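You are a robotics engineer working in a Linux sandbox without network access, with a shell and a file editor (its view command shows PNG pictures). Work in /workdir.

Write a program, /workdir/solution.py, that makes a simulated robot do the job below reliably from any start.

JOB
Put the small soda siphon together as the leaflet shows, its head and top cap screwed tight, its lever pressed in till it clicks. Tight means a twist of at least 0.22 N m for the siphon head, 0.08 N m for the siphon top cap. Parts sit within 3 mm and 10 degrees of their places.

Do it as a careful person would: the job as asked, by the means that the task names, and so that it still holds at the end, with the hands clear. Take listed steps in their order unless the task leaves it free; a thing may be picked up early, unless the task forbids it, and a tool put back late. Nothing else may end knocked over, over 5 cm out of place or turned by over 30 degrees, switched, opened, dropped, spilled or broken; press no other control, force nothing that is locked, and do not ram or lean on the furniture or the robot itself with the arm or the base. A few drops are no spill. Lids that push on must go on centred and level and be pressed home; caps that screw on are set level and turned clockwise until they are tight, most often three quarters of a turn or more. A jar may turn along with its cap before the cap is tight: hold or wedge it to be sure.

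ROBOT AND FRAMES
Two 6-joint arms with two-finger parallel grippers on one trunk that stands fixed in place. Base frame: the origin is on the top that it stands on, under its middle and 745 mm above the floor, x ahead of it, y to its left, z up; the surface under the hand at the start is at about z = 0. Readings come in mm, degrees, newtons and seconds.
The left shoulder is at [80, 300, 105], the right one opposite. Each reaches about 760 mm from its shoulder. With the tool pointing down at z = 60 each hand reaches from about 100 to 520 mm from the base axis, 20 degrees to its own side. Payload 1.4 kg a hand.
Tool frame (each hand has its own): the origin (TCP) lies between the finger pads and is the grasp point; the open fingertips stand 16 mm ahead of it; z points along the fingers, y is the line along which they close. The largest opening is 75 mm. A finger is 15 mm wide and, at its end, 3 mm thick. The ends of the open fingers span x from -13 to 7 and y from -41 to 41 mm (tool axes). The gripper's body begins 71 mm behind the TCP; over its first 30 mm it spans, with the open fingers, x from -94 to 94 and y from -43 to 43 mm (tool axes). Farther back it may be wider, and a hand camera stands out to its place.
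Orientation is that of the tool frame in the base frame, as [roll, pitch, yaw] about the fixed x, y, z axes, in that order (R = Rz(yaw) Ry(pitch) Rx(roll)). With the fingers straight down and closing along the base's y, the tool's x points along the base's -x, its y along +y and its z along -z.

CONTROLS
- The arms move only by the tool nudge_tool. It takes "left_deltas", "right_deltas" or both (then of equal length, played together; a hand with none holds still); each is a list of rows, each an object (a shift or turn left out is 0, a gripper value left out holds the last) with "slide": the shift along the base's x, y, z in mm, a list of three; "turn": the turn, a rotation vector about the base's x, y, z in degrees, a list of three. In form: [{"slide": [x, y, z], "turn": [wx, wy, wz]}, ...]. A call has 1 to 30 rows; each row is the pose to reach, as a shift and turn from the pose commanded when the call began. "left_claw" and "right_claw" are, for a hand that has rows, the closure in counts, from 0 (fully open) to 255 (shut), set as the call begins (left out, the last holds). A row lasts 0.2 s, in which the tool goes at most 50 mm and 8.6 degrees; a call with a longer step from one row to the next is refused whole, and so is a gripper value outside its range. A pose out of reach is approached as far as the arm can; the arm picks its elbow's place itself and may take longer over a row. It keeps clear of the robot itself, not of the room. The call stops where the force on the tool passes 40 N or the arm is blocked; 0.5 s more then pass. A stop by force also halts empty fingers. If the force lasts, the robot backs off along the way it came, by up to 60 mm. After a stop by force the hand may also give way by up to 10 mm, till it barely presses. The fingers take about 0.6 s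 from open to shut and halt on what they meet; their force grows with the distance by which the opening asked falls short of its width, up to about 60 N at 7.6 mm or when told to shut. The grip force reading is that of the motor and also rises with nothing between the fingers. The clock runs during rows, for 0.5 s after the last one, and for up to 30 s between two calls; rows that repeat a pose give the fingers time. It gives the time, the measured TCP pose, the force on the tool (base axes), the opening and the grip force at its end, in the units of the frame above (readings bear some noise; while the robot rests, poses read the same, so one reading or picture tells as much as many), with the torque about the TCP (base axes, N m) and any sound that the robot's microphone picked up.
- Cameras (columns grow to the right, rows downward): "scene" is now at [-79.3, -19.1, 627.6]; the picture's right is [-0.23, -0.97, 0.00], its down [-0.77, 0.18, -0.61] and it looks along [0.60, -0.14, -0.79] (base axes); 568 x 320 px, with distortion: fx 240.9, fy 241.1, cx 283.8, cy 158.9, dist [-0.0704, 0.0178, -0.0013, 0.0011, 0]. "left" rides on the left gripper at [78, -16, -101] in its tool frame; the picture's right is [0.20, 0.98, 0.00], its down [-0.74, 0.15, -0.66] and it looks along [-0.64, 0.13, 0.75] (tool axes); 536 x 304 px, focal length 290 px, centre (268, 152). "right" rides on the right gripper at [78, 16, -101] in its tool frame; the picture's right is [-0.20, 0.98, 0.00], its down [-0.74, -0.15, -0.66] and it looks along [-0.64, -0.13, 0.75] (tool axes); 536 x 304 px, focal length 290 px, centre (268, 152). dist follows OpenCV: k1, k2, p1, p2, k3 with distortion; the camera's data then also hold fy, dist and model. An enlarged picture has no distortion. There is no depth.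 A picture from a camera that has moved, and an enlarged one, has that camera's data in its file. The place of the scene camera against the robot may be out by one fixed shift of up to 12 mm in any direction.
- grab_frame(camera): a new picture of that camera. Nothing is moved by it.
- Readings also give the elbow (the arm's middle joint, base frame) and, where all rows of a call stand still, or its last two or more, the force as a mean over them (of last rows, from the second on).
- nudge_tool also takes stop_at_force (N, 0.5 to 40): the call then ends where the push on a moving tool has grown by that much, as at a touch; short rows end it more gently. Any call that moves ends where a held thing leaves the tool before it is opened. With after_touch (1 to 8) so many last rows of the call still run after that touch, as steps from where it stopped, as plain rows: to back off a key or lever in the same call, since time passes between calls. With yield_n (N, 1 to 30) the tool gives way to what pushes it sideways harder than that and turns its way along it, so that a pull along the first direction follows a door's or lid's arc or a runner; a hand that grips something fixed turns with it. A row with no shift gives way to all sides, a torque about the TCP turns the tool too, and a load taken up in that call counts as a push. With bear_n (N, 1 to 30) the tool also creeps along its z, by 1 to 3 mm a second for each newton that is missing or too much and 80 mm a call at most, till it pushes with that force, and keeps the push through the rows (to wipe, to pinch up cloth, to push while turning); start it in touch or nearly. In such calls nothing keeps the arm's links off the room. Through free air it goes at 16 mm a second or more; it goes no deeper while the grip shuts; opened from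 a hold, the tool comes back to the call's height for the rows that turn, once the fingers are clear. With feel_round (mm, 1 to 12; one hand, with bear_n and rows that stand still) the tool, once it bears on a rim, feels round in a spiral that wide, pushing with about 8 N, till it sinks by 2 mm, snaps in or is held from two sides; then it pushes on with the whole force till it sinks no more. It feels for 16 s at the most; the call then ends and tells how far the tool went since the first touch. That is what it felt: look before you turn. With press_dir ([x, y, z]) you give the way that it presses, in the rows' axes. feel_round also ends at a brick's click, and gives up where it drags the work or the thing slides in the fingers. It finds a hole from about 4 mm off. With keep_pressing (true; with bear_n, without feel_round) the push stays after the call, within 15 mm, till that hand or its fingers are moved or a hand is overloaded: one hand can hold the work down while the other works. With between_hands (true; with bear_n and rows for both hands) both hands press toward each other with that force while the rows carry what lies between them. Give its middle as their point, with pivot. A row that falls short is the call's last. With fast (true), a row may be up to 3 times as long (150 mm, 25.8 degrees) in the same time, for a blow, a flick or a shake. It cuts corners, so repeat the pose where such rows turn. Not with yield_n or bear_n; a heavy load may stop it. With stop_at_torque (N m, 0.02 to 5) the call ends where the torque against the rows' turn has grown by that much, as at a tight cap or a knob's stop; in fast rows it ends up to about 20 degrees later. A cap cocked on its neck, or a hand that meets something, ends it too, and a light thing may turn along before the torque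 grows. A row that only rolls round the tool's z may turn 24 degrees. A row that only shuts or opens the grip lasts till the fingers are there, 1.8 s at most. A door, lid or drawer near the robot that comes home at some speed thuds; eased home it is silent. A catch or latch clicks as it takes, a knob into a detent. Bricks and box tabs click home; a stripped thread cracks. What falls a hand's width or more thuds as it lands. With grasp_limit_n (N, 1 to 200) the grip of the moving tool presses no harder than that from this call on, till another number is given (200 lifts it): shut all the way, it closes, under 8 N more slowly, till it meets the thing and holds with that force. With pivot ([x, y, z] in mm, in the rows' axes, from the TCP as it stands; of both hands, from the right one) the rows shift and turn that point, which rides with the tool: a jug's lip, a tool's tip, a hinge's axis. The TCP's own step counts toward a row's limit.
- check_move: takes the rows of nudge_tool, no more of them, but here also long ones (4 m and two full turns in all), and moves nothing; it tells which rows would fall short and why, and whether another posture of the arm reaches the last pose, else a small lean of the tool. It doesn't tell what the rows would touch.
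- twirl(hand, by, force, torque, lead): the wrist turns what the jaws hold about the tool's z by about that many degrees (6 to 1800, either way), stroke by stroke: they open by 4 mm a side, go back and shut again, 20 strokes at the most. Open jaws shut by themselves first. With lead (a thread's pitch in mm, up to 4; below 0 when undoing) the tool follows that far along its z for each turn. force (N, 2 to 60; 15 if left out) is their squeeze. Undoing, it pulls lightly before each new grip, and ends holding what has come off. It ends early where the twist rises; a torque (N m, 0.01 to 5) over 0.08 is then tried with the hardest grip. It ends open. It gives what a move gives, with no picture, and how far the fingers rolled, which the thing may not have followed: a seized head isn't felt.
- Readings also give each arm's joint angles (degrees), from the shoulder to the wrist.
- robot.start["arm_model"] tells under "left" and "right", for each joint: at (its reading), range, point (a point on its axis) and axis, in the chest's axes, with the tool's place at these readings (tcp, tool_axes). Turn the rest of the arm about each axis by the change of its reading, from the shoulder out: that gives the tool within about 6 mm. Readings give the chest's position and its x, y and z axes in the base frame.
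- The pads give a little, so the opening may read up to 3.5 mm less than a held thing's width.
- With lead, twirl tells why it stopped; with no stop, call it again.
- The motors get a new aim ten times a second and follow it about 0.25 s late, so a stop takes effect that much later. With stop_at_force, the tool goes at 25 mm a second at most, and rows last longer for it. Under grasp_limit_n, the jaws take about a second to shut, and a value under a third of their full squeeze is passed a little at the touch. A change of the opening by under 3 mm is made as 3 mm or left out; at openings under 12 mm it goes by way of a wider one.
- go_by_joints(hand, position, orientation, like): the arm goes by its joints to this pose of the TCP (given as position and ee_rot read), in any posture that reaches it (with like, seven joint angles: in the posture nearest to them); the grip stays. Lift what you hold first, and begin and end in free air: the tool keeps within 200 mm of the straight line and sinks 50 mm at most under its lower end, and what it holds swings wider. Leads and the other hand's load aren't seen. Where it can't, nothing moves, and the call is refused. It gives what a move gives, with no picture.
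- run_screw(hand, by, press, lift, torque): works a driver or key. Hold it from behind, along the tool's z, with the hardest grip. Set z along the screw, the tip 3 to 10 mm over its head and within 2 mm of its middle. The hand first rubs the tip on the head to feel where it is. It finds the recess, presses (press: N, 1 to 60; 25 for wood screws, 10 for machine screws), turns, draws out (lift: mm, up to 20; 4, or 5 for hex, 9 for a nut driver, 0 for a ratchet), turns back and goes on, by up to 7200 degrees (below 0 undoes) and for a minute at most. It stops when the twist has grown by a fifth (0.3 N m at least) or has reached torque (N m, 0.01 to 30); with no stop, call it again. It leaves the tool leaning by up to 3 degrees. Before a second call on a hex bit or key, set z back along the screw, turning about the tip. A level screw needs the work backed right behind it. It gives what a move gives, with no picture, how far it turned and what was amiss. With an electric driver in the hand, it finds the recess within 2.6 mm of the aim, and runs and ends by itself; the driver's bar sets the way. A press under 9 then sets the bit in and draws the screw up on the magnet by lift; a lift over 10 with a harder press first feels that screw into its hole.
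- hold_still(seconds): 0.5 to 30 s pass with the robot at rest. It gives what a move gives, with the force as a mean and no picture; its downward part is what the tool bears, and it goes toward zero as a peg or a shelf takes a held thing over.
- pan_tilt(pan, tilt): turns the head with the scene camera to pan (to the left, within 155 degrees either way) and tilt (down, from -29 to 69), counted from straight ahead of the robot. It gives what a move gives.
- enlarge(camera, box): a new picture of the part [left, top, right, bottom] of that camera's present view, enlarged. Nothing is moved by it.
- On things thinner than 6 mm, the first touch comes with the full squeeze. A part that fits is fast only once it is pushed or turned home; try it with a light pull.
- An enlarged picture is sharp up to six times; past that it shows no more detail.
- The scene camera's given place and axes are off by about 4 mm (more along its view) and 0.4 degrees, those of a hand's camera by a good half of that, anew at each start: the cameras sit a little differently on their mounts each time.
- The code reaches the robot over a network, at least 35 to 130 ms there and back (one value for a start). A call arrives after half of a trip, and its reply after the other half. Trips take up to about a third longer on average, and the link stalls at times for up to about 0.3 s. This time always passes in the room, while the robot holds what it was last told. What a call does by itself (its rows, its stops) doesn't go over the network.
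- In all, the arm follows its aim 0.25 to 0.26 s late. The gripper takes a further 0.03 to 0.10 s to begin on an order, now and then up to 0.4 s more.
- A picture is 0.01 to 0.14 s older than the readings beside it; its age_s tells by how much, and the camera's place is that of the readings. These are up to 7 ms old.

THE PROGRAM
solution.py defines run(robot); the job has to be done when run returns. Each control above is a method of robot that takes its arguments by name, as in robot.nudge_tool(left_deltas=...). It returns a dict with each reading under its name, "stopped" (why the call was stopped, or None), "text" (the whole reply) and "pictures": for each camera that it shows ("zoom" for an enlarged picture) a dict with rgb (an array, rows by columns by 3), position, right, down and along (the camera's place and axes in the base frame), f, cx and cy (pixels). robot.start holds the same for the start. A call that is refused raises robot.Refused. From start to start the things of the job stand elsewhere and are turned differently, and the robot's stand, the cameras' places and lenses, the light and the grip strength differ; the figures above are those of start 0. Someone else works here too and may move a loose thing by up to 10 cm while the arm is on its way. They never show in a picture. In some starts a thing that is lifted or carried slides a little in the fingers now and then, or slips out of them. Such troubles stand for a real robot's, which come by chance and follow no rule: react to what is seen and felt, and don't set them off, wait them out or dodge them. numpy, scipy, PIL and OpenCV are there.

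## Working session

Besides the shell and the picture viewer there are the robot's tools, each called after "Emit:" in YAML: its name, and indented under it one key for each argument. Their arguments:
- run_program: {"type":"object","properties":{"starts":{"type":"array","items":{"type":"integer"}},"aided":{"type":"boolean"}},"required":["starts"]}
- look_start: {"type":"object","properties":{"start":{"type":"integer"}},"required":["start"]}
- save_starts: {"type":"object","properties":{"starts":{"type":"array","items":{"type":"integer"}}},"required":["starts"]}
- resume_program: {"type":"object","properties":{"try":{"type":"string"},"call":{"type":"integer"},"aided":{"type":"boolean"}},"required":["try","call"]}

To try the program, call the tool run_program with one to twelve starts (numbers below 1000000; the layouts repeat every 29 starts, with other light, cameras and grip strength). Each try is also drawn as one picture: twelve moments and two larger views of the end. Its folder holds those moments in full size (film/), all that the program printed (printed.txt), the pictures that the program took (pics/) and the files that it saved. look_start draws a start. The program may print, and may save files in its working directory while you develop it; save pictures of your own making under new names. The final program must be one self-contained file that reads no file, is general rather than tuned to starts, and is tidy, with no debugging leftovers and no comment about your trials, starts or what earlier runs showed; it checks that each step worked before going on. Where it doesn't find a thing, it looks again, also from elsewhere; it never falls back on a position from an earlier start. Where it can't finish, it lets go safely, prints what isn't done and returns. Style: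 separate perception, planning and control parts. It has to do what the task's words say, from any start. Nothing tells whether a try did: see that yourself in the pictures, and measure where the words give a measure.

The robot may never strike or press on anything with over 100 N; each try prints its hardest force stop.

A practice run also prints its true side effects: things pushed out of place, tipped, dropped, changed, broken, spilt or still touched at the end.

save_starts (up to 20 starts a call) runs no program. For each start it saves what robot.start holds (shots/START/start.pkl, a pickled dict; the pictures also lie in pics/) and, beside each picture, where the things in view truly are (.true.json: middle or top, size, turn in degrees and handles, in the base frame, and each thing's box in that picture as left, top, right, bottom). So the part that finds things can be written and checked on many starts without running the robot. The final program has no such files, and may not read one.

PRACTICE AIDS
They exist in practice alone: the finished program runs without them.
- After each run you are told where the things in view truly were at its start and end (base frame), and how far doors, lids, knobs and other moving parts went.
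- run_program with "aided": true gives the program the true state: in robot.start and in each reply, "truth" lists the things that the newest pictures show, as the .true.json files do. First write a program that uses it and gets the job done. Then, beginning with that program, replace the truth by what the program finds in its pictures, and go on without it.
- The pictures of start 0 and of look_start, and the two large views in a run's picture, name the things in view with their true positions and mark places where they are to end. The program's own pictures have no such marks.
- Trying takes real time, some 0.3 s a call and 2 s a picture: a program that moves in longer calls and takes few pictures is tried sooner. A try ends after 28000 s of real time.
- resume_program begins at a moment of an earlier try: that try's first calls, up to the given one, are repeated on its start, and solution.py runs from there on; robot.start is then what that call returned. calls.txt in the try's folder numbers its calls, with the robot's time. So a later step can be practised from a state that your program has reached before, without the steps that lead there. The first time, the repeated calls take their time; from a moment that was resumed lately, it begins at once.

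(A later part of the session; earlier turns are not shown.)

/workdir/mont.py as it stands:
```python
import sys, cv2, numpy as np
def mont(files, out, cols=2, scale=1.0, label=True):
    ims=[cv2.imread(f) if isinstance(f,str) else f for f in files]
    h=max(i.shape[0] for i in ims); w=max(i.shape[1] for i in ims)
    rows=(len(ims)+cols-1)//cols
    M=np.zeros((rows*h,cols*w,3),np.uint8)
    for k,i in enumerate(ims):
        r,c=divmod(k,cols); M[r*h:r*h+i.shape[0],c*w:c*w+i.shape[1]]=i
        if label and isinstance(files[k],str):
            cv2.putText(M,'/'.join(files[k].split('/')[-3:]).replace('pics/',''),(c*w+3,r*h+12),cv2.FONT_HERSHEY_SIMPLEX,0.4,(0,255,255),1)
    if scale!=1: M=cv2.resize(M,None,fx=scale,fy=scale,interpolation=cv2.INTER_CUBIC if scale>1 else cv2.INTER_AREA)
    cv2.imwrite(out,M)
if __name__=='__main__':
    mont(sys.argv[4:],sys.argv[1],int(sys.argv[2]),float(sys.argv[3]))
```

```bash
cd /workdir && cat src/h_plan.py
```

```text
# =====================================================================================
# Planning: grasps, postures and places
# =====================================================================================

TABLE = Planes([0, 0, 1, 0])
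FOLDED = np.array([0, -20, 40, 85, 0, 0], float)
Option = collections.namedtuple('Option', 'merit hand plan')
Grasp = collections.namedtuple('Grasp', 'part tool lean dislike sequel', defaults=[None])


def best_first(options):
    return sorted(options, key=lambda option: -option.merit)


def grasp_pose(part, spin, lean):
    """The tool's pose in a part's frame."""
    rotation = hand_rotation(spin, lean)
    return pose(part.grip - rotation @ part.depth, rotation)


def grasps(thing, fitting):
    """Grasps, with the tool's pose in the thing's frame, that suit the way it lies: for fitting it, or just for shifting it."""
    part, up = thing.part, thing.T[2, :3]
    if thing.standing or up[2] < -0.98:
        spins = [(0, 0), (180, 0)] if part.name == 'lever' else [(spin - heading(thing.T[:3, 0]), 0) for spin in range(0, 360, 15)]
    else:
        spins = [(heading(up) + side + roll, abs(roll) / 3) for side in (0, 180) for roll in (0, 10, -10, 20, -20)]
    if thing.standing and fitting:
        leans = [(part, sign * lean, 1.5 * k + (6 if sign < 0 else 0)) for k, lean in enumerate(part.leans) for sign in (1, -1)]
    elif fitting:
        leans = [(part, sign * lean, abs(lean - 65) / 10 + (3 if sign < 0 else 0))
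                 for lean in range(min(part.leans), 110, 8) for sign in (1, -1)]
    else:
        leans = [(way, lean, 0) for way in [part] + SPARE_GRIPS.get(part.name, [])
                 for lean in range(-176, 180, 8) if abs(lean) <= way.steepest]
    found = [Grasp(way, grasp_pose(way, spin, lean), lean, dislike + more) for spin, more in spins for way, lean, dislike in leans]
    return [grasp for grasp in found if up @ grasp.tool[:3, 2] < -0.2]


def backed(T, distance):
    """A tool pose drawn back from what it grips, along its fingers and, near the table, a little upward."""
    return shifted(T, distance * unit((0.4 if T[2, 3] < 125 else 0.0) * EZ - T[:3, 2]))


def slot_heading(world):
    return heading(world.bottle.T[:3, 0]) + 180


def in_reach(space, choices, least=4.0):
    """Those of some (tag, poses) that the arm can reach, as (tag, first posture, joint margin, gap to each obstacle)."""
    kept = []
    for tag, poses in choices:
        joints = list(itertools.takewhile(lambda q: joint_margin(q) >= least, map(space.model.joints_for, poses)))
        if len(joints) == len(poses):
            kept.append((tag, joints))
    if not kept:
        return []
    gaps = np.split(space.gaps(np.vstack([joints for _, joints in kept])), np.cumsum([len(joints) for _, joints in kept]))
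    return [(tag, joints[0], min(map(joint_margin, joints)), each.min(0)) for (tag, joints), each in zip(kept, gaps)]


def longest_run(values, free):
    labels, count = ndimage.label(free)
    return values[labels == 1 + np.argmax(np.bincount(labels)[1:])] if count else values[:0]


class Planner:
    """Chooses postures that the arms can reach and that keep clear of everything known."""

    def __init__(self, world, hands):
        self.world, self.hands = world, hands

    @property
    def site(self):
        return self.world.bottle.T[:3, 3] * (1, 1, 0)

    def space(self, hand, opening=None, ignore=(), busy=None):
        """What a hand, as it is or empty at an opening, must keep clear of: first the table, last any busy balls."""
        world = self.world
        obstacles = [(TABLE, 0), (world.ground, 8), (BASE_COLUMN[other(hand.side)], 5), (Balls(BASE_PLATES), 0)]
        obstacles += [(solid, 5) for solid in TRUNK] + [(Planes(wall), 12) for wall in world.ground.walls]
        obstacles += [(Balls(world.balls_of(thing)), thing.doubt / 3) for thing in world.loose() if thing.name not in ignore]
        if busy is not None:
            obstacles.append((Balls(busy), 8))
        return Space(hand.model, hand.balls() if opening is None else hand_balls(hand.side, opening), obstacles)

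    def at_siphon(self, hand, part, opening):
        """The space of a hand that works on top of the siphon."""
        space = self.space(hand, opening, ('bottle', part.name))
        space.obstacles.append((Column(self.site, 35, 135), 0))
        return space

    def matings(self, hand, part, in_hand, spins=None):
        """Ways to bring a held part down on the siphon. The plan is the heading of the part's x."""
        tools = [(spin, pose(self.site + part.release * EZ, rot_z(spin)) @ inv(in_hand))
                 for spin in (np.arange(0, 360, 10) + heading(in_hand[2, :3]) if spins is None else spins)]
        choices = [((spin, tool), [tool, shifted(tool, EZ * (part.gates[0] - part.release + 14)), backed(tool, 35)]) for spin, tool in tools]
        found = []
        for (spin, tool), _, margin, gaps in in_reach(self.at_siphon(hand, part, part.opening), choices):
            aside = abs(wrap(heading(tool[:3, 2] - tool[:3, 0]) - heading(tool[:3, 3] - ARM_BASE[hand.side])))
            if gaps.min() > 4:
                found.append(Option(min(margin, 15) + min(gaps.min(), 20) / 2 - aside / 30, hand, spin))
        return best_first(found)

    def grips(self, thing, fitting=True):
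        """Ways to pick a thing up from where it lies. The plan is a grasp."""
        found, candidates = [], grasps(thing, fitting)
        for hand, part in itertools.product(self.hands.values(), {grasp.part: None for grasp in candidates}):
            tools = [(grasp, thing.T @ grasp.tool) for grasp in candidates if grasp.part is part]
            choices = [(grasp, [T, backed(T, 25), backed(T, part.standoff), shifted(T, EZ * part.lift)]) for grasp, T in tools]
            for grasp, joints, margin, gaps in in_reach(self.space(hand, part.opening, (thing.name,)), choices):
                room = gaps[1:].min()
                if gaps[0] > -1 and room > 1:
                    merit = min(margin, 15) + min(room, 12) + min(room, 30) / 5 + min(gaps[0], 1) - grasp.dislike - abs(joints[5]) / 40
                    found.append(Option(merit, hand, grasp))
        return best_first(found)

    def picks(self, thing, spins=None):
        """The grips with which a thing can also be fitted, at any of some headings."""
        found, onward = [], {}
        for merit, hand, grasp in self.grips(thing):
            key = hand.side, grasp.lean, spins and round(grasp.tool[0, 2], 2)
            if key not in onward:
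                onward[key] = self.matings(hand, thing.part, inv(grasp.tool), spins)
            if onward[key]:
                found.append(Option(merit + onward[key][0].merit / 2, hand, grasp))
        return best_first(found)

    def room_at(self, thing, points):
        """The distance from some points to the table's edge or to anything but one thing."""
        others = Balls(np.vstack([ROBOT_BALLS] + [self.world.balls_of(one) for one in self.world.loose() if one is not thing]))
        return np.minimum(others.distance(points), self.world.ground.lookup(self.world.ground.inset, points) - 10)

    def free_places(self, thing):
        """Points of the table between the arms, each with the room that a thing has there."""
        points = np.array([(x, y, 0) for x in range(200, 461, 20) for y in range(-200, 201, 20)], float)
        return points, self.room_at(thing, points + 15 * EZ)

    def put_downs(self, hand, grasp, poses):
        """Those of some poses on the table at which a hand can let go of what it has grasped."""
        part = grasp.part
        choices = [(T, [T @ grasp.tool, backed(T @ grasp.tool, part.standoff), shifted(T @ grasp.tool, EZ * part.lift)]) for T in poses]
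        return best_first(Option(min(margin, 15) + min(gaps[1:].min(), 20) / 2, hand, T) for T, _, margin, gaps
                          in in_reach(self.space(hand, part.opening, (part.name,)), choices) if gaps[0] > -1.5 and gaps[1:].min() > 5)

    def riddances(self, hand):
        """Poses on the table at which a hand can lay down its load as it holds it, if possible upright."""
        thing, ground = hand.load, self.world.ground
        body, grasp = thing.body, Grasp(thing.part, inv(thing.in_hand), 0, 0)
        points, room = self.free_places(thing)
        order = np.argsort(np.linalg.norm(points - (290, 0, 0), axis=1) / 5 - np.minimum(room, 130))
        for rest in body.rests[thing.name == 'tube':]:
            rolls = range(0, 360, 30) if body.round and abs(rest[2, 2]) < 0.99 else (0,)
            poses = [pose(rotation=rot_z(yaw)) @ rest @ pose(rotation=rot_z(roll)) for yaw in range(0, 360, 20) for roll in rolls]
            for place in points[order[:60:6]]:
                placed = [shifted(T, (place - apply(T, body.centre)) * (1, 1, 0)) for T in poses]
                placed = [T for T in placed if self.room_at(thing, apply(T, body.balls[:, :3])).min() > 25]
                found = self.put_downs(hand, grasp, placed)
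                if found:
                    return found
        return []

    def resettings(self, thing):
        """Grips with which a thing can be set down elsewhere, to be picked better. The grasp's sequel is its new pose."""
        points, room = self.free_places(thing)
        order = np.argsort(np.linalg.norm(points - (300, 0, 0), axis=1) / 5 - np.minimum(room, 130))
        places = [points[order[0]]] + [points[k] for k in order[:100] if norm(points[k] - points[order[0]]) > 120][:1]
        grips = self.grips(thing, fitting=False)
        grips = [grip for hand in self.hands.values() for grip in [one for one in grips if one.hand is hand][:4]]
        found = []
        for place, turn in itertools.product(places, range(0, 360, 30)):
            T = shifted(turned(thing.T, rot_z(turn), thing.centre), (place - thing.centre) * (1, 1, 0))
            ways = [(grip, way) for grip in grips for way in self.put_downs(grip.hand, grip.plan, [T])]
            world = self.world.supposing(thing.name, T)
            for after in Planner(world, self.hands).picks(world.things[thing.name])[:1] if ways else []:
                found += [Option(grip.merit + way.merit / 2 + after.merit, grip.hand, grip.plan._replace(sequel=T)) for grip, way in ways]
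        return best_first(found)

    def carries(self, site):
        """Grips with which the bottle can be carried low to a site. The grasp's sequel is the list of its poses on the way."""
        bottle, found = self.world.bottle, []
        beside, length = unit(cross(EZ, site - self.site)), norm(site - self.site)
        for merit, hand, grasp in self.grips(bottle)[:24]:
            space = self.space(hand, 66, ('bottle',))
            space.hand = np.vstack([space.hand, moved_balls(inv(grasp.tool), self.world.own_balls(bottle))])
            needed = np.minimum(space.gaps(hand.model.joints_for(bottle.T @ grasp.tool))[0] - 2, 8)
            ends = self.put_downs(hand, grasp, [pose(site, rot_z(turn) @ bottle.T[:3, :3]) for turn in sorted(range(-90, 91, 15), key=abs)])
            for height, bow, end in itertools.product((bottle.part.lift, 65), (0, 50, -50, 100, -100), ends[:3]):
                route = [shifted(blend(bottle.T, end.plan, t), 4 * t * (1 - t) * bow * beside + height * EZ)
                         for t in np.linspace(0, 1, 3 + int((length + abs(bow)) / 25))]
                if any(np.all(gaps > needed) for *_, gaps in in_reach(space, [(None, [T @ grasp.tool for T in route])])):
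                    found.append(Option(merit + end.merit / 2 - height / 8 - abs(bow) / 50, hand, grasp._replace(sequel=route)))
                    break
            if len(found) >= 6:
                break
        return best_first(found)

    def prospects(self, site):
        """How well the rest of the job would go with the bottle at a site."""
        world = self.world.supposing('bottle', pose(site, self.world.bottle.T[:3, :3]))
        planner, merits = Planner(world, self.hands), []
        for name in ORDER:
            thing = world.things[name]
            if name not in world.fitted and thing.T is not None:
                options = planner.picks(thing)
                merit = options[0].merit if options else -20
                merits.append(18 if merit < 18 and planner.grips(thing, fitting=False) else merit)
                thing.T = None
            if name == 'head':
                merits += [option.merit for option in planner.screwings(thing.part)[:1]] or [-40]
        return float(np.minimum(merits, 30).sum() - 30 * len(merits) - max(0.0, norm(site - (310, 0, 0)) - 100) / 8)

    def best_site(self):
        """The place for the bottle at which the job should go best. It may be the present one."""
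        best = self.prospects(self.site) + 4, self.site
        for site in self.sites()[:10]:
            if best[0] > -3:
                break
            merit = self.prospects(site)
            if merit > best[0] and self.carries(site):
                best = merit, site
        return best[1]

    def sites(self):
        """Places for the bottle between the two arms, the likeliest first."""
        points, room = self.free_places(self.world.bottle)
        merits = np.minimum(room, 120) - np.hypot(points[:, 0] - 310, 1.3 * points[:, 1]) / 2 - np.linalg.norm(points - self.site, axis=1) / 20
        found = []
        for k in np.argsort(-merits):
            if room[k] > 50 and all(norm(points[k] - site) > 35 for site in found):
                found.append(points[k])
        return found

    def turning_pose(self, part, height, yaw):
        return pose(self.site + height * EZ) @ grasp_pose(part, yaw, 45)

    def sweeps(self, hand, part):
        """The headings, in clockwise order, at which a hand can grip a part on the siphon to turn it, and its postures there."""
        yaws = heading(self.site - ARM_BASE[hand.side]) + np.arange(110, -111, -5)
        choices = [(k, [self.turning_pose(part, part.seat, yaw), backed(self.turning_pose(part, part.release, yaw), 35)]) for k, yaw in enumerate(yaws)]
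        free, postures = np.zeros(len(yaws), bool), np.zeros((len(yaws), 6))
        for k, joints, _, gaps in in_reach(self.at_siphon(hand, part, part.opening), choices, 6.0):
            free[k], postures[k] = gaps.min() > 8, joints
        run = longest_run(np.arange(len(yaws)), free)
        return yaws[run], postures[run]

    def screwings(self, part):
        """Ways for one hand to turn a part while the other holds the bottle. The plan is the holder's pose and the headings."""
        found = []
        for hand in self.hands.values():
            holder = self.hands[other(hand.side)]
            yaws, postures = self.sweeps(hand, part)
            if len(yaws) < 8:
                continue
            centres, radii = arm_balls(hand.model, postures, hand_balls(hand.side, part.opening))
            holds = [pose(self.site + 114 * EZ - R @ (0, 0, 9), R) for R in (hand_rotation(yaw, 85) for yaw in range(-180, 180, 10))]
            for hold, joints, margin, gaps in in_reach(self.space(holder, 75, ('bottle', part.name)), [(T, [T, backed(T, 28), backed(T, 60)]) for T in holds]):
                if gaps[0] > 0 and gaps[1:].min() > 3:
                    arm = arm_balls(holder.model, joints, hand_balls(holder.side, 75))
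                    run = longest_run(yaws, (Balls(np.c_[arm[0][0], arm[1]]).distance(centres) - radii).min(1) > 10)
                    if len(run) >= 8:
                        spare = max(0, len(run) - 23) // 2
                        merit = min(len(run), 25) * 0.6 + min(margin, 15) * 0.6 + min(gaps[1:].min(), 16) / 2
                        found.append(Option(merit, hand, (hold, run[spare], run[-1 - spare])))
        return best_first(found)

    def rests(self, hand, shun=None):
        """A posture out of the way, also of some balls to be shunned."""
        outward = 1 if hand.side == 'left' else -1
        postures = np.array([(outward * swing, *rest) for swing in (0, 25, 50, 80, -20)
                             for rest in (FOLDED[1:], (-25, 90, 55, 0, 0), (-30, 75, 50, 0, 0))], float)
        clearance = self.space(hand, busy=shun).gaps(postures)[:, :-1].min(1)
        return postures[np.argmax(np.minimum(clearance, 45) - 0.7 * np.arange(len(postures)))]

    def lookouts(self, hand, point, leans, distances, least, busy=None, blind=None):
        """Postures from which a hand's camera sees a point past a busy arm and, if one is given, across a blind direction."""
        choices = []
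        for yaw, lean, distance in itertools.product(range(-180, 180, 15), leans, distances):
            rotation, sight = hand_rotation(yaw, lean), hand_rotation(yaw, lean + 24)[:, 2]
            choices.append(((yaw, lean, distance, sight), [pose(point - distance * sight - rotation @ (78, 0, -101), rotation)]))
        screens = [self.world.balls_of(thing) for thing in self.world.loose() if norm((thing.centre - point)[:2]) > 30]
        screen = Balls(np.vstack([ROBOT_BALLS] + screens + ([] if busy is None else [busy])))
        found = []
        for (yaw, lean, distance, sight), joints, margin, gaps in in_reach(self.space(hand, 75, busy=busy), choices):
            if gaps[:-1].min() > least and gaps[-1] > 5:
                clear = screen.distance(point - np.linspace(25, distance, 14)[:, None] * sight).min()
                across = 0 if blind is None else 30 * abs(math.sin(math.radians(yaw - blind)))
                merit = across + min(gaps[:-1].min() - least, 20) / 3 + min(margin, 10) / 2 + min(clear, 12)
                found.append(Option(merit - distance / 15 - abs(lean - np.mean(leans)) / 10 - abs(joints[5]) / 40, hand, joints))
        return best_first(found)
```

```bash
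cd /workdir && cat src/k_hand.py src/x_dev.py; cat tr.py o.sh last.sh lib.py
```

```text
# =====================================================================================
# Control: the link to the robot and the two hands
# =====================================================================================

class Trouble(Exception):
    """A step has gone wrong. It can be tried again after a new look."""


class Link:
    """The robot's tools, and the newest readings that they gave."""

    def __init__(self, robot):
        self.robot, self.heard = robot, []
        self.note(robot.start)

    def note(self, reply):
        self.readings = reply
        self.poses = {side: read_pose(side, reply) for side in SIDES}

    def call(self, tool, **arguments):
        try:
            reply = getattr(self.robot, tool)(**arguments)
        except self.robot.Refused as refusal:
            raise Trouble(f'{tool} was refused: {refusal}') from None
        if 'clock' in reply:
            self.note(reply)
        if reply.get('heard'):
            self.heard.append(reply['heard'])
        return reply


def eased(costs):
    """Indices into a path, whose steps cost so many rows each, for rows that start and end gently."""
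    total = np.cumsum(np.r_[0.0, costs])
    count = 1
    while True:
        k = np.arange(count) + 0.75
        rates = np.minimum(1.0, np.minimum(k, k[::-1]) / 2.0)
        if rates.sum() >= total[-1]:
            return np.interp(np.cumsum(rates) / rates.sum() * total[-1], total + 1e-9 * np.arange(len(total)), np.arange(len(total)))
        count += 1


class Hand:
    """An arm with its gripper. Poses are true ones, as far as the calibration knows; the aim is the joints' command."""

    PLAY = 0.11

    def __init__(self, link, model):
        self.link, self.model, self.side = link, model, model.side
        self.aim = self.read
        self.play = 0.0
        self.claw = 0
        self.load, self.width = None, 0.0
        self.push, self.push_point, self.twist = np.zeros(3), np.zeros(3), 0.0

    @property
    def read(self):
        return inverse(self.side, self.link.poses[self.side])

    @property
    def joints(self):
        return self.read + (self.play, 0, 0, 0, 0, 0)

    @property
    def pose(self):
        return self.model.true_pose(self.joints)

    @property
    def opening(self):
        return self.link.readings[self.side + '_grip_width']

    @property
    def idle(self):
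        return self.load is None and self.claw < 255

    @property
    def force(self):
        return np.array(self.link.readings[self.side + '_contact_force'], float)

    @property
    def torque(self):
        return np.array(self.link.readings[self.side + '_wrist_torque'], float)

    @property
    def lag(self):
        """How far the TCP is from where its aim should hold it: large where something is in the way."""
        return self.link.poses[self.side][:3, 3] - forward(self.side, self.aim - self.lead(self.read))[:3, 3]

    @property
    def strain(self):
        """How far the joints trail their aim, beyond what the hand's push accounts for."""
        return self.aim - self.joints - self.lead(self.joints)

    def lead(self, joints):
        """How far the aim must be ahead of the soft joints for the hand's push and its twist about the upright."""
        if not self.push.any() and not self.twist:
            return np.zeros(6)
        return levers(self.side, joints, self.push_point) @ np.r_[self.push, 0, 0, self.twist] / JOINT_SPRING

    def exert(self, up=0.0, point=(0, 0, 0), twist=0.0):
        """From the next move on, push upward with so many newtons at a point of the tool's frame, and twist."""
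        self.push, self.push_point, self.twist = up * EZ, np.array(point, float), twist

    def effort(self, point=(0, 0, 0), twisting=False):
        """The force with which a point of the tool's frame pushes on the room, and the twist, by the strain of the joints."""
        A = levers(self.side, self.read, point)[:, [0, 1, 2, 5] if twisting else [0, 1, 2]]
        strain = (self.aim - self.read) * JOINT_SPRING
        return np.linalg.lstsq(A / JOINT_FRICTION[:, None], strain / JOINT_FRICTION, rcond=None)[0]

    def balls(self, bare=False):
        """The balls of the hand and, unless it is taken bare, of its load."""
        own = hand_balls(self.side, self.opening)
        return own if bare or self.load is None else np.vstack([own, moved_balls(self.load.in_hand, self.load.body.balls)])

    def arm_balls(self, joints=None, bare=False):
        """The balls of the whole arm as it stands, or in some postures."""
        centres, radii = arm_balls(self.model, self.joints if joints is None else joints, self.balls(bare))
        return np.c_[centres.reshape(-1, 3), np.tile(radii, len(centres))]

    def joints_for(self, T):
        joints = self.model.joints_for(T)
        if joint_margin(joints) < -1:
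            raise Trouble(f'the {self.side} hand cannot reach its goal')
        return joints

    def send(self, aims, **options):
        """One call, with a row for each aim. Gives the reply."""
        start, before = forward(self.side, self.aim), self.read[0]
        rows = [{'slide': (T[:3, 3] - start[:3, 3]).tolist(), 'turn': rotvec(T[:3, :3] @ start[:3, :3].T).tolist()}
                for T in (forward(self.side, aim) for aim in aims)]
        reply = self.link.call('nudge_tool', **{self.side + '_deltas': rows}, **options)
        for swing in np.diff([before] + [aim[0] + before - self.aim[0] for aim in aims[:-1]] + [self.read[0]]):
            self.play = float(np.clip(self.play - swing, -self.PLAY, self.PLAY))
        self.aim = self.read if reply['stopped'] or 'bear_n' in options else aims[-1]
        return reply

    def follow(self, path, speed=36.0, turn=7.5, **options):
        """Run through a dense path of aims at so many millimetres and degrees a row. Gives why it stopped, or None."""
        path = np.array(path)
        poses = [forward(self.side, aim) for aim in path]
        costs = np.array([max(np.divide(gap(a, b), (speed, turn))) for a, b in zip(poses, poses[1:])])
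        costs = np.maximum(costs, np.abs(np.diff(path, axis=0)).max(1) / 10.0)
        calls = math.ceil(costs.sum() / 24 + 1e-6)
        ends = np.minimum(np.searchsorted(np.cumsum(costs), costs.sum() * np.arange(1, calls + 1) / calls) + 1, len(costs))
        for first, last in zip(np.r_[0, ends[:-1]], ends):
            at = first + eased(costs[first:last])
            stopped = self.send(np.stack([np.interp(at, np.arange(len(path)), q) for q in path.T], 1), **options)['stopped']
            if stopped:
                return stopped
        return None

    def require(self, stopped):
        if stopped:
            raise Trouble(f'the {self.side} hand was stopped: {stopped}')

    def travel(self, corners, speed=36.0):
        """Follow a planned path through free air."""
        path = np.vstack([between_joints(a, b, 8.0)[1:] for a, b in zip(corners, corners[1:])])
        self.require(self.follow([self.aim] + [joints + self.lead(joints) for joints in path], speed))
        if norm(self.lag) > 9:
            self.send([self.aim])
        if norm(self.lag) > 9:
            self.aim = self.read
            raise Trouble(f'the {self.side} hand fell short of its goal')

    def sweep(self, poses, keep_lag=False, **options):
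        """Go through closely spaced poses. The joints' present lag is kept, or fades out."""
        lag = self.strain
        fade = np.ones(len(poses)) if keep_lag else np.linspace(1, 0, len(poses) + 1)[1:]
        path = [self.joints_for(T) for T in poses]
        return self.follow([self.aim] + [q + self.lead(q) + lag * share for q, share in zip(path, fade)], **options)

    def line(self, goal, speed=12.0, keep_lag=False):
        start = self.pose
        count = 1 + int(max(np.divide(gap(start, goal), (5.0, 2.0))))
        self.require(self.sweep([blend(start, goal, (k + 1) / count) for k in range(count)], keep_lag, speed=speed, turn=5.0))

    def miss(self, goal, point=(0, 0, 0)):
        """From a point of the tool's frame to where it would be with the hand at the goal."""
        return apply(goal, point) - apply(self.pose, point)

    def reach(self, goal, point=(0, 0, 0), across=0.6, rise=1.0, speed=12.0):
        """Go to a pose in a straight line, and creep till a point of the tool's frame is that near to its place.
        The joints stick and slip, so their lag is averaged over the tries, and the later tries ask for less."""
        if max(np.divide(gap(self.pose, goal), (4.0, 2.0))) > 1:
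            self.line(goal, speed)
        joints, trim = self.joints_for(goal), 0.0
        for attempt in range(18):
            miss = self.miss(goal, point)
            if max(norm(miss[:2]) / across, abs(miss[2]) / rise, gap(self.pose, goal)[1] / 0.9) < max(1.0, attempt / 8):
                return
            if norm(self.lag) > 7:
                self.line(self.pose)
                break
            trim = (trim + self.strain) / 2
            self.require(self.send([joints + self.lead(joints) + trim + 0.3 * (joints - self.joints)])['stopped'])
        if norm(self.miss(goal, point)) > 4:
            raise Trouble(f'the {self.side} hand is held back')

    def set_claw(self, counts, **options):
        self.claw = counts
        return self.send([self.aim], **{self.side + '_claw': counts}, **options)

    def relax(self, keep_weight=False):
        """Stop pushing, and stay."""
        if not (keep_weight and self.load):
            self.exert()
        self.line(self.pose, 8.0)

    def open(self, width=75.0):
        self.load = None
        self.exert()
        counts = round(255 * (1 - width / 75.0))
        if counts != self.claw:
            self.set_claw(counts, grasp_limit_n=200)

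    def pinch(self, width):
        """Bring the fingers to an opening, as for a soft thing that any set force would crush."""
        self.open(width)
        self.send([self.aim])

    def close(self, force):
        """Shut the fingers with that force, and wait till they rest. Gives the opening."""
        self.set_claw(255, grasp_limit_n=force)
        for _ in range(4):
            before = self.opening
            self.send([self.aim])
            if abs(self.opening - before) < 0.5:
                break
        return self.opening


import pickle, os, builtins
np.set_printoptions(precision=2, suppress=True, linewidth=200)
_f = open('out.txt', 'w')
def print(*a, **k):
    builtins.print(*a, file=_f, flush=True, **k)
os.makedirs('tr', exist_ok=True); _n = [0]
def trace(tag, view, items, fit=None):
    _n[0] += 1; k = 1.5
    im = cv2.resize(view.rgb[..., ::-1], None, fx=k, fy=k, interpolation=cv2.INTER_CUBIC)
    for shape, T in items:
        e = Edges(view, shape, T, spacing=6)
        if len(e):
            for p in e.pixels(T)[0]: cv2.circle(im, tuple(int(v) for v in np.round(((p+.5)*k-.5)*16)), 14, (0,255,0), -1, cv2.LINE_AA, 4)
    text = f'{_n[0]} {tag}' + (f' {fit.score:.2f} n{fit.count:.0f}' if fit else '')
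    cv2.putText(im, text, (3, 18), 0, 0.6, (0,255,255), 2); cv2.imwrite(f'tr/{_n[0]:03d}.jpg', im)
    pickle.dump(dict(tag=tag, rgb=view.rgb, frame=view.frame, f=view.f, centre=view.centre, dist=view.dist, poses=[T for _, T in items], covers=[T for _, T in view.covers], fit=fit and (fit.score, fit.T)), open(f'tr/{_n[0]:03d}.pkl', 'wb'))
    print('  #', text, *([fit.position, 'axis', np.degrees(fit.axis[:2])] if fit else []))
NAMES = {'bottle':'small siphon bottle','seal':'neck seal','tube':'dip tube','head':'siphon head','plunger':'valve plunger','lever':'siphon lever','spring':'valve spring','cap':'siphon top cap'}
def state(hand, tag=''):
    r = hand.link.readings
    print(f'{tag} t{r["clock"]} {hand.side} p', hand.pose[:3,3], 'lag', hand.lag, 'E', hand.effort(twisting=True), 'F', hand.force, 'M', hand.torque, 'w', hand.opening, r[hand.side+'_grip_force'], r['stopped'] if 'stopped' in r else '', {k: v for k, v in r.items() if not k.startswith(('left', 'right', 'chest', 'head pan', 'clock', 'text', 'pictures', 'stopped', 'truth'))})
_calls = [0]; _call = Link.call; _truth = {}
def _counted(self, tool, **a):
    r = _call(self, tool, **a); _calls[0] += 1
    if r.get('heard'): print('  SOUND', _calls[0], r['heard'])
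    if r.get('stopped'): print('  STOPPED', _calls[0], r['stopped'])
    for t in r.get('truth') or []:
        o = _truth.get(t['name'])
        if o is None or norm(np.subtract(o['centre'], t['centre'])) > 30: pass
        _truth[t['name']] = t
    return r
Link.call = _counted
class _P(pickle.Pickler):
    def persistent_id(s, o):
        if isinstance(o, type) and globals().get(o.__name__) is o and o.__module__ == Link.__module__: return ('cls', o.__name__)
        if isinstance(o, Part) and PARTS[o.name] is o: return ('part', o.name)
        if isinstance(o, Body): return ('body', o.name)
        if isinstance(o, Shape):
            for k, v in SHAPES.items():
                if v is o: return ('shape', k)
        if o is s.robot: return ('robot', 0)
class _U(pickle.Unpickler):
    def persistent_load(s, k): return s.robot if k[0] == 'robot' else {'cls': globals(), 'part': PARTS, 'body': BODIES, 'shape': SHAPES}[k[0]][k[1]]
import time; _t0 = time.time()
def checkpoint(job, title):
    m = job.mover; k = 12 - len(job.steps)
    if k:
        for v in m.eyes.whole.values(): v._tone = {}
        m.link.call('hold_still', seconds=0.5)
        with open(f'ck_{k}.pkl', 'wb') as f:
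            p = _P(f); p.robot = m.link.robot; p.dump((m, _calls[0]))
    print(f'===== STEP {k} {title}: call {_calls[0]} clock {m.link.readings["clock"]} real {time.time() - _t0:.0f} cpu {time.process_time():.0f}')
def resume(robot, run, k):
    import glob
    with open(glob.glob(f'/workdir/runs/{run}/ck_{k}.pkl')[0], 'rb') as f:
        u = _U(f); u.robot = robot; m, _calls[0] = u.load()
    real = globals()['Mover']; globals()['Mover'] = lambda robot: m
    job = Job(robot); globals()['Mover'] = real; job.steps = job.steps[k:]
    return job
_log = open('log.pkl', 'wb'); _send = Hand.send
def _logged(self, aims, **o):
    a0, q0 = self.aim, self.read; r = _send(self, aims, **o)
    pickle.dump(dict(side=self.side, a0=a0, q0=q0, aims=np.array(aims), q=self.read, F=self.force, M=self.torque, load=self.load and self.load.name, stopped=r['stopped'], o=o, w=self.opening, t=r['clock']), _log); _log.flush()
    return r
Hand.send = _logged
_run = run
def run(robot):
    import traceback
    try: (resume(robot, *RESUME).run if RESUME else lambda: _run(robot))()
    except Exception: print(traceback.format_exc()); builtins.print(traceback.format_exc()[-600:])
    builtins.print('\n'.join(l[:110] for l in open('out.txt').read().split('\n') if l.startswith(('Trouble', 'Not done', 'The siphon', '  STOPPED', 'no click'))))
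RESUME = None
import sys,glob
from mont import mont
run=sorted(glob.glob('/workdir/runs/*'))[-1] if sys.argv[1]=='-' else sorted(glob.glob(f'/workdir/runs/{sys.argv[1]}*'))[0]
ns=[]
for a in sys.argv[4:]:
    if '-' in a: x,y=a.split('-'); ns+=range(int(x),int(y)+1)
    else: ns.append(int(a))
fs=[f for n in ns for f in glob.glob(f'{run}/tr/{n:03d}.jpg')]
mont(fs,'/workdir/tmp/a.png',int(sys.argv[2]),float(sys.argv[3]),label=False)
# o.sh [run] : condensed out.txt
d=$(ls -d /workdir/runs/${1:-}* | tail -1); cut -c1-${W:-170} $d/out.txt | grep -v "single\|# [0-9]* siphon\|examine\|gone \[\]\|mount"
ls -d /workdir/runs/* | tail -${1:-1}
import glob, pickle, os, numpy as np
_src = ''.join(open(f).read() for f in sorted(glob.glob('/workdir/src/[a-w]_*.py')))
exec(_src)
np.set_printoptions(precision=2, suppress=True, linewidth=200)
def trace(*a, **k): pass
def rundir(r='-'): return sorted(glob.glob('/workdir/runs/*'))[-1] if r == '-' else sorted(glob.glob(f'/workdir/runs/{r}*'))[0]
def log(r='-'):
    out = []
    with open(rundir(r) + '/log.pkl', 'rb') as f:
        while True:
            try: out.append(pickle.load(f))
            except EOFError: return out
def tview(r, n):
    d = pickle.load(open(f'{rundir(r)}/tr/{n:03d}.pkl', 'rb'))
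    v = View(dict(rgb=d['rgb'], f=d['f'][0], fy=d['f'][1], cx=d['centre'][0] + .5, cy=d['centre'][1] + .5, dist=d['dist']), d['frame'])
    return v, d
```

```bash
cd /workdir && W=150 sh o.sh 047 | sed -n 1,140p | grep -v "hover\|stroke head h 1[78]" | tail -75
```

```text
descend 181 foot [ -0.2   -0.14 181.28] t202.6 right p [329.35  48.12 227.44] lag [-0.5  -0.2   2.52] E [1.15 0.67 0.47 0.16] F [0.9 0.9 0.8] M [-0.19
  # 22 seated head 0.69 n390 [331.7   58.47 179.83] axis [-0.1 -0.2]
seated head (array([ 0.89, -1.19, -1.17]), array([-0.1, -0.2]))
===== STEP 5 screw the head tight: call 194 clock 214.0 real 70 cpu 10
  # 23 sight bottle 0.57 n334 [332.39  56.18   0.71] axis [-0.99  0.18]
holding t228.2 right p [326.65  47.95 114.58] lag [ 0.02 -0.2   0.2 ] E [ 0.08  0.37 -0.05 -0.02] F [ 1.6  2.2 -0.6] M [ 0.06 -0.05  0.  ] w 64.8 36.6
  # 24 sight bottle 0.67 n266 [330.33  58.97   1.15] axis [0.05 0.03]
  # 27 seated head 0.50 n250 [330.44  57.01 172.11] axis [0.55 1.41]
screwed [330.44  57.01 172.11] 51.05340843100625
===== STEP 6 put the plunger in place: call 320 clock 426.2 real 285 cpu 13
  # 28 sight plunger 0.72 n178 [354.52 -56.76  -0.45] axis [-0.37 -0.45]
approach plunger right 35 merit 45 lean 41 [ 38.67  -0.02 130.71   4.89  -4.63  -3.92]
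  # 29 sight plunger 0.76 n134 [355.92 -57.02  -0.57] axis [-0.8  -0.06]
  # 30 sight plunger 0.65 n200 [354.16 -58.21   0.32] axis [0.03 0.4 ]
at grasp t440.0 right p [350.51 -62.03  41.92] lag [ 0.17  0.3  -0.26] E [0.09 0.03 0.2  0.02] F [ 0.6  0.2 -0.1] M [0.01 0.01 0.03] w 27.0 0.1 None {
lifted t445.0 right p [349.3  -62.85  62.33] lag [-1.16 -1.27 -4.89] E [-1.2  -1.05  2.12 -0.01] F [-0.5  0.3 -1.4] M [ 0.02 -0.05  0.  ] w 4.3 18.5 N
  # 31 inspect plunger 0.68 n168 [353.37 -59.37  20.09] axis [0.47 0.65]
   in hand change [ 0.07  0.28 -0.06] [-0.02 -0.16  0.38]
  # 32 inspect plunger 0.67 n168 [331.49  54.31 246.27] axis [-0.27  0.14]
   in hand change [ 0.06  0.04 -0.06] [-0.19 -0.06  0.43]
  # 33 sight bottle 0.73 n83 [330.02  54.18  -1.1 ] axis [0.02 0.07]
  # 34 sight bottle 0.54 n183 [332.32  56.01  -0.36] axis [-0.34  0.13]
   compare [-1.02 -0.32  0.89] [ 0.32  0.41 -0.04] [0.67 0.51]
  foot [ -1.64  -0.56 238.02] bias [-0.79 -0.51  0.89]
   compare [-0.09 -0.08 -0.27] [-0.14  0.3   0.01] [0.64 0.51]
  foot [  0.14  -0.05 233.89] bias [-0.7  -0.51  0.61]
descend 226.5 foot [  0.43  -0.29 226.75] t470.2 right p [328.2   50.5  268.47] lag [-0.76  0.58 -2.35] E [ 0.06 -0.31  0.5  -0.01] F [2.5 3.3 2.1] M 
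descend 209 foot [  0.5   0.4 208.4] t471.8 right p [328.3   51.25 250.12] lag [-0.81  1.35 -3.22] E [-0.04 -0.51  0.78  0.01] F [2.3 2.5 2.4] M [-0.0
  # 44 seated plunger 0.63 n36 [330.86  55.35 205.42] axis [ 0.02 -0.1 ]
seated plunger (array([-0.09, -0.07,  0.42]), array([ 0.02, -0.1 ]))
===== STEP 7 put the lever in place: call 364 clock 477.2 real 315 cpu 20
lever merits [-99. -99. -99. -99. -99. -99. -99. -99. -99. -99. -99. -99. -99. -99. -99. -99. -99. -99. -99. -99. -99. -99. -99.  33.  37.  40.  41.  
  # 45 sight bottle 0.62 n247 [329.36  56.85  -1.21] axis [ 0.25 -0.07]
  # 46 sight bottle 0.57 n296 [331.95  56.19   0.9 ] axis [-0.56 -0.05]
  # 47 sight bottle 0.55 n299 [330.36  56.27   0.17] axis [-0.11 -0.06]
  # 48 sight bottle 0.59 n230 [326.92  54.43   0.24] axis [-0.15 -0.03]
  # 49 sight bottle 0.54 n283 [321.9   52.91   0.27] axis [0.07 0.02]
  # 50 sight lever 0.71 n179 [ 181.18 -131.74   -0.42] axis [-0.29  1.38]
approach lever left 3 merit 44 lean 36 [-75.8   28.58  96.63  25.07 -19.87 -31.15]
  # 51 sight lever 0.71 n197 [ 182.48 -130.4     0.1 ] axis [-3.6  -2.74]
  # 52 sight lever 0.71 n302 [ 182.02 -128.68    0.35] axis [-0.34  0.37]
at grasp t546.7 left p [ 196.69 -143.33   18.56] lag [-0.57  0.19  3.11] E [ 0.44 -0.66 -1.51 -0.09] F [-0.5  1.6  0.9] M [ 0.   -0.02  0.04] w 34.9 0
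lifted t550.4 left p [ 196.26 -143.33   39.92] lag [-1.35 -0.41 -3.19] E [-0.2   0.28  0.85 -0.01] F [ 1.5 -2.2 -0.7] M [-0.01  0.02 -0.02] w 13.0 40.
  # 53 inspect lever 0.69 n226 [ 179.68 -128.13   21.28] axis [-0.69 -0.35]
   in hand change [-0.37 -0.78  0.17] [-1.08 -0.01  0.64]
  # 54 inspect lever 0.66 n228 [317.75  51.04 259.38] axis [0.18 0.24]
   in hand change [ 0.12  0.13 -0.32] [ 0.11  0.07 -0.09]
  # 55 sight bottle 0.73 n74 [319.38  51.26  -1.11] axis [0.9  0.09]
  # 56 sight bottle 0.69 n111 [316.28  45.59  -1.2 ] axis [0.94 0.78]
   compare [ 1.52  1.12 -0.09] [ 0.08  0.31 -0.18] [0.69 0.59]
  foot [  0.74   1.89 248.77] bias [ 1.51  1.03 -0.26]
   compare [ 0.27 -0.47 -0.55] [-0.15 -0.01 -0.01] [0.64 0.49]
  foot [  0.26   0.08 243.82] bias [ 1.77  0.57 -0.76]
descend 238 foot [  0.01   0.16 237.91] t581.5 left p [339.91  40.16 257.12] lag [ 0.17  0.31 -2.03] E [-0.23  0.06  0.66  0.06] F [ 2.4 -1.2  2.4] M 
descend 235.5 foot [ -0.07   0.29 234.83] t582.4 left p [339.88  40.29 254.  ] lag [-0.24  0.06 -2.64] E [-0.27  0.06  0.79  0.03] F [ 3.  -2.6  2.6] 
   compare [-1.11  0.17  0.71] [-0.02 -0.09  0.02] [0.71 0.66]
  foot [ -0.68  -0.41 236.17] bias [ 0.66  0.76 -0.01]
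descend 226.5 foot [  0.34  -0.28 231.27] t596.1 left p [341.09  39.94 250.3 ] lag [-0.45 -0.19  6.57] E [ 0.94 -0.62 -2.04 -0.02] F [ 1.1 -1.   4.6] 
descend 226.5 foot [  0.76  -0.71 231.29] t603.2 left p [341.39  39.5  250.44] lag [ 0.75 -0.23  6.71] E [ 0.62 -0.34 -1.92  0.03] F [ 0.8 -2.3  5.4] 
descend 226.5 foot [  0.13  -0.62 231.27] t612.6 left p [340.84  39.52 250.3 ] lag [ 0.14 -0.03  5.53] E [ 0.76 -0.34 -1.61  0.04] F [ 2.4 -1.   4.8] 
   compare [-0.2  -0.06 -0.3 ] [-0.09 -0.02 -0.06] [0.71 0.67]
  foot [  0.26  -0.22 235.48] bias [ 0.43  0.68 -0.28]
descend 226.5 foot [  1.19  -0.61 231.1 ] t629.4 left p [342.07  39.66 250.51] lag [ 0.38 -1.29  6.41] E [ 0.57 -0.52 -1.88 -0.02] F [ 1.7 -1.6  4.7] 
descend 226.5 foot [  0.47  -0.2  230.76] t634.2 left p [341.39  40.02 250.09] lag [-0.04 -0.53  6.15] E [ 0.7  -0.62 -1.88 -0.02] F [ 0.7 -1.   3.8] 
descend 226.5 foot [  0.33  -0.63 230.85] t639.0 left p [341.26  39.59 250.18] lag [-0.1  -0.9   6.28] E [ 0.72 -0.65 -1.92 -0.03] F [ 0.7 -0.4  3.8] 
   compare [0.06 0.28 0.26] [-0.09  0.17 -0.01] [0.69 0.67]
  foot [ -0.31   0.4  235.36] bias [ 0.51  0.97 -0.07]
descend 226.5 foot [ -0.49   0.08 231.04] t658.2 left p [340.31  40.1  250.22] lag [0.39 0.16 6.7 ] E [ 0.91 -0.41 -1.97 -0.03] F [ 0.8 -0.6  4.5] M [
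descend 226.5 foot [ -0.22  -0.13 230.98] t672.5 left p [340.57  39.76 250.09] lag [ 0.51 -0.06  8.51] E [ 0.94 -0.66 -2.53  0.02] F [ 1.4 -1.6  4.3] 
descend 226.5 foot [ -0.93   0.39 230.91] t681.9 left p [339.9   40.27 249.98] lag [-0.55  0.21  6.86] E [ 1.01 -0.65 -2.14  0.04] F [ 0.9 -1.   4.2] 
   compare [-0.   -0.19  0.04] [ 0.07 -0.    0.25] [0.7  0.65]
  foot [ -0.28  -0.16 233.79] bias [ 0.58  0.88 -0.05]
descend 226.5 foot [  1.64  -2.18 231.18] t691.4 left p [342.43  37.94 250.28] lag [ 1.   -1.47  6.65] E [ 0.76 -0.56 -1.81 -0.04] F [ 2.4 -1.8  6.8] 
descend 226.5 foot [  1.36  -1.69 231.26] t696.2 left p [342.05  38.34 250.4 ] lag [1.52 0.08 6.83] E [ 0.64 -0.63 -1.87  0.02] F [ 3.6 -4.6  9. ] M [
descend 226.5 foot [  1.12  -1.88 231.09] t703.2 left p [341.87  38.19 250.19] lag [1.09 0.33 6.71] E [ 0.6  -0.5  -1.92  0.02] F [ 1.6 -1.3  4.5] M [
```

```bash
cd /workdir && python3 tr.py 047 3 0.55 25-27 45-49 55
```

```text
(no output)
```

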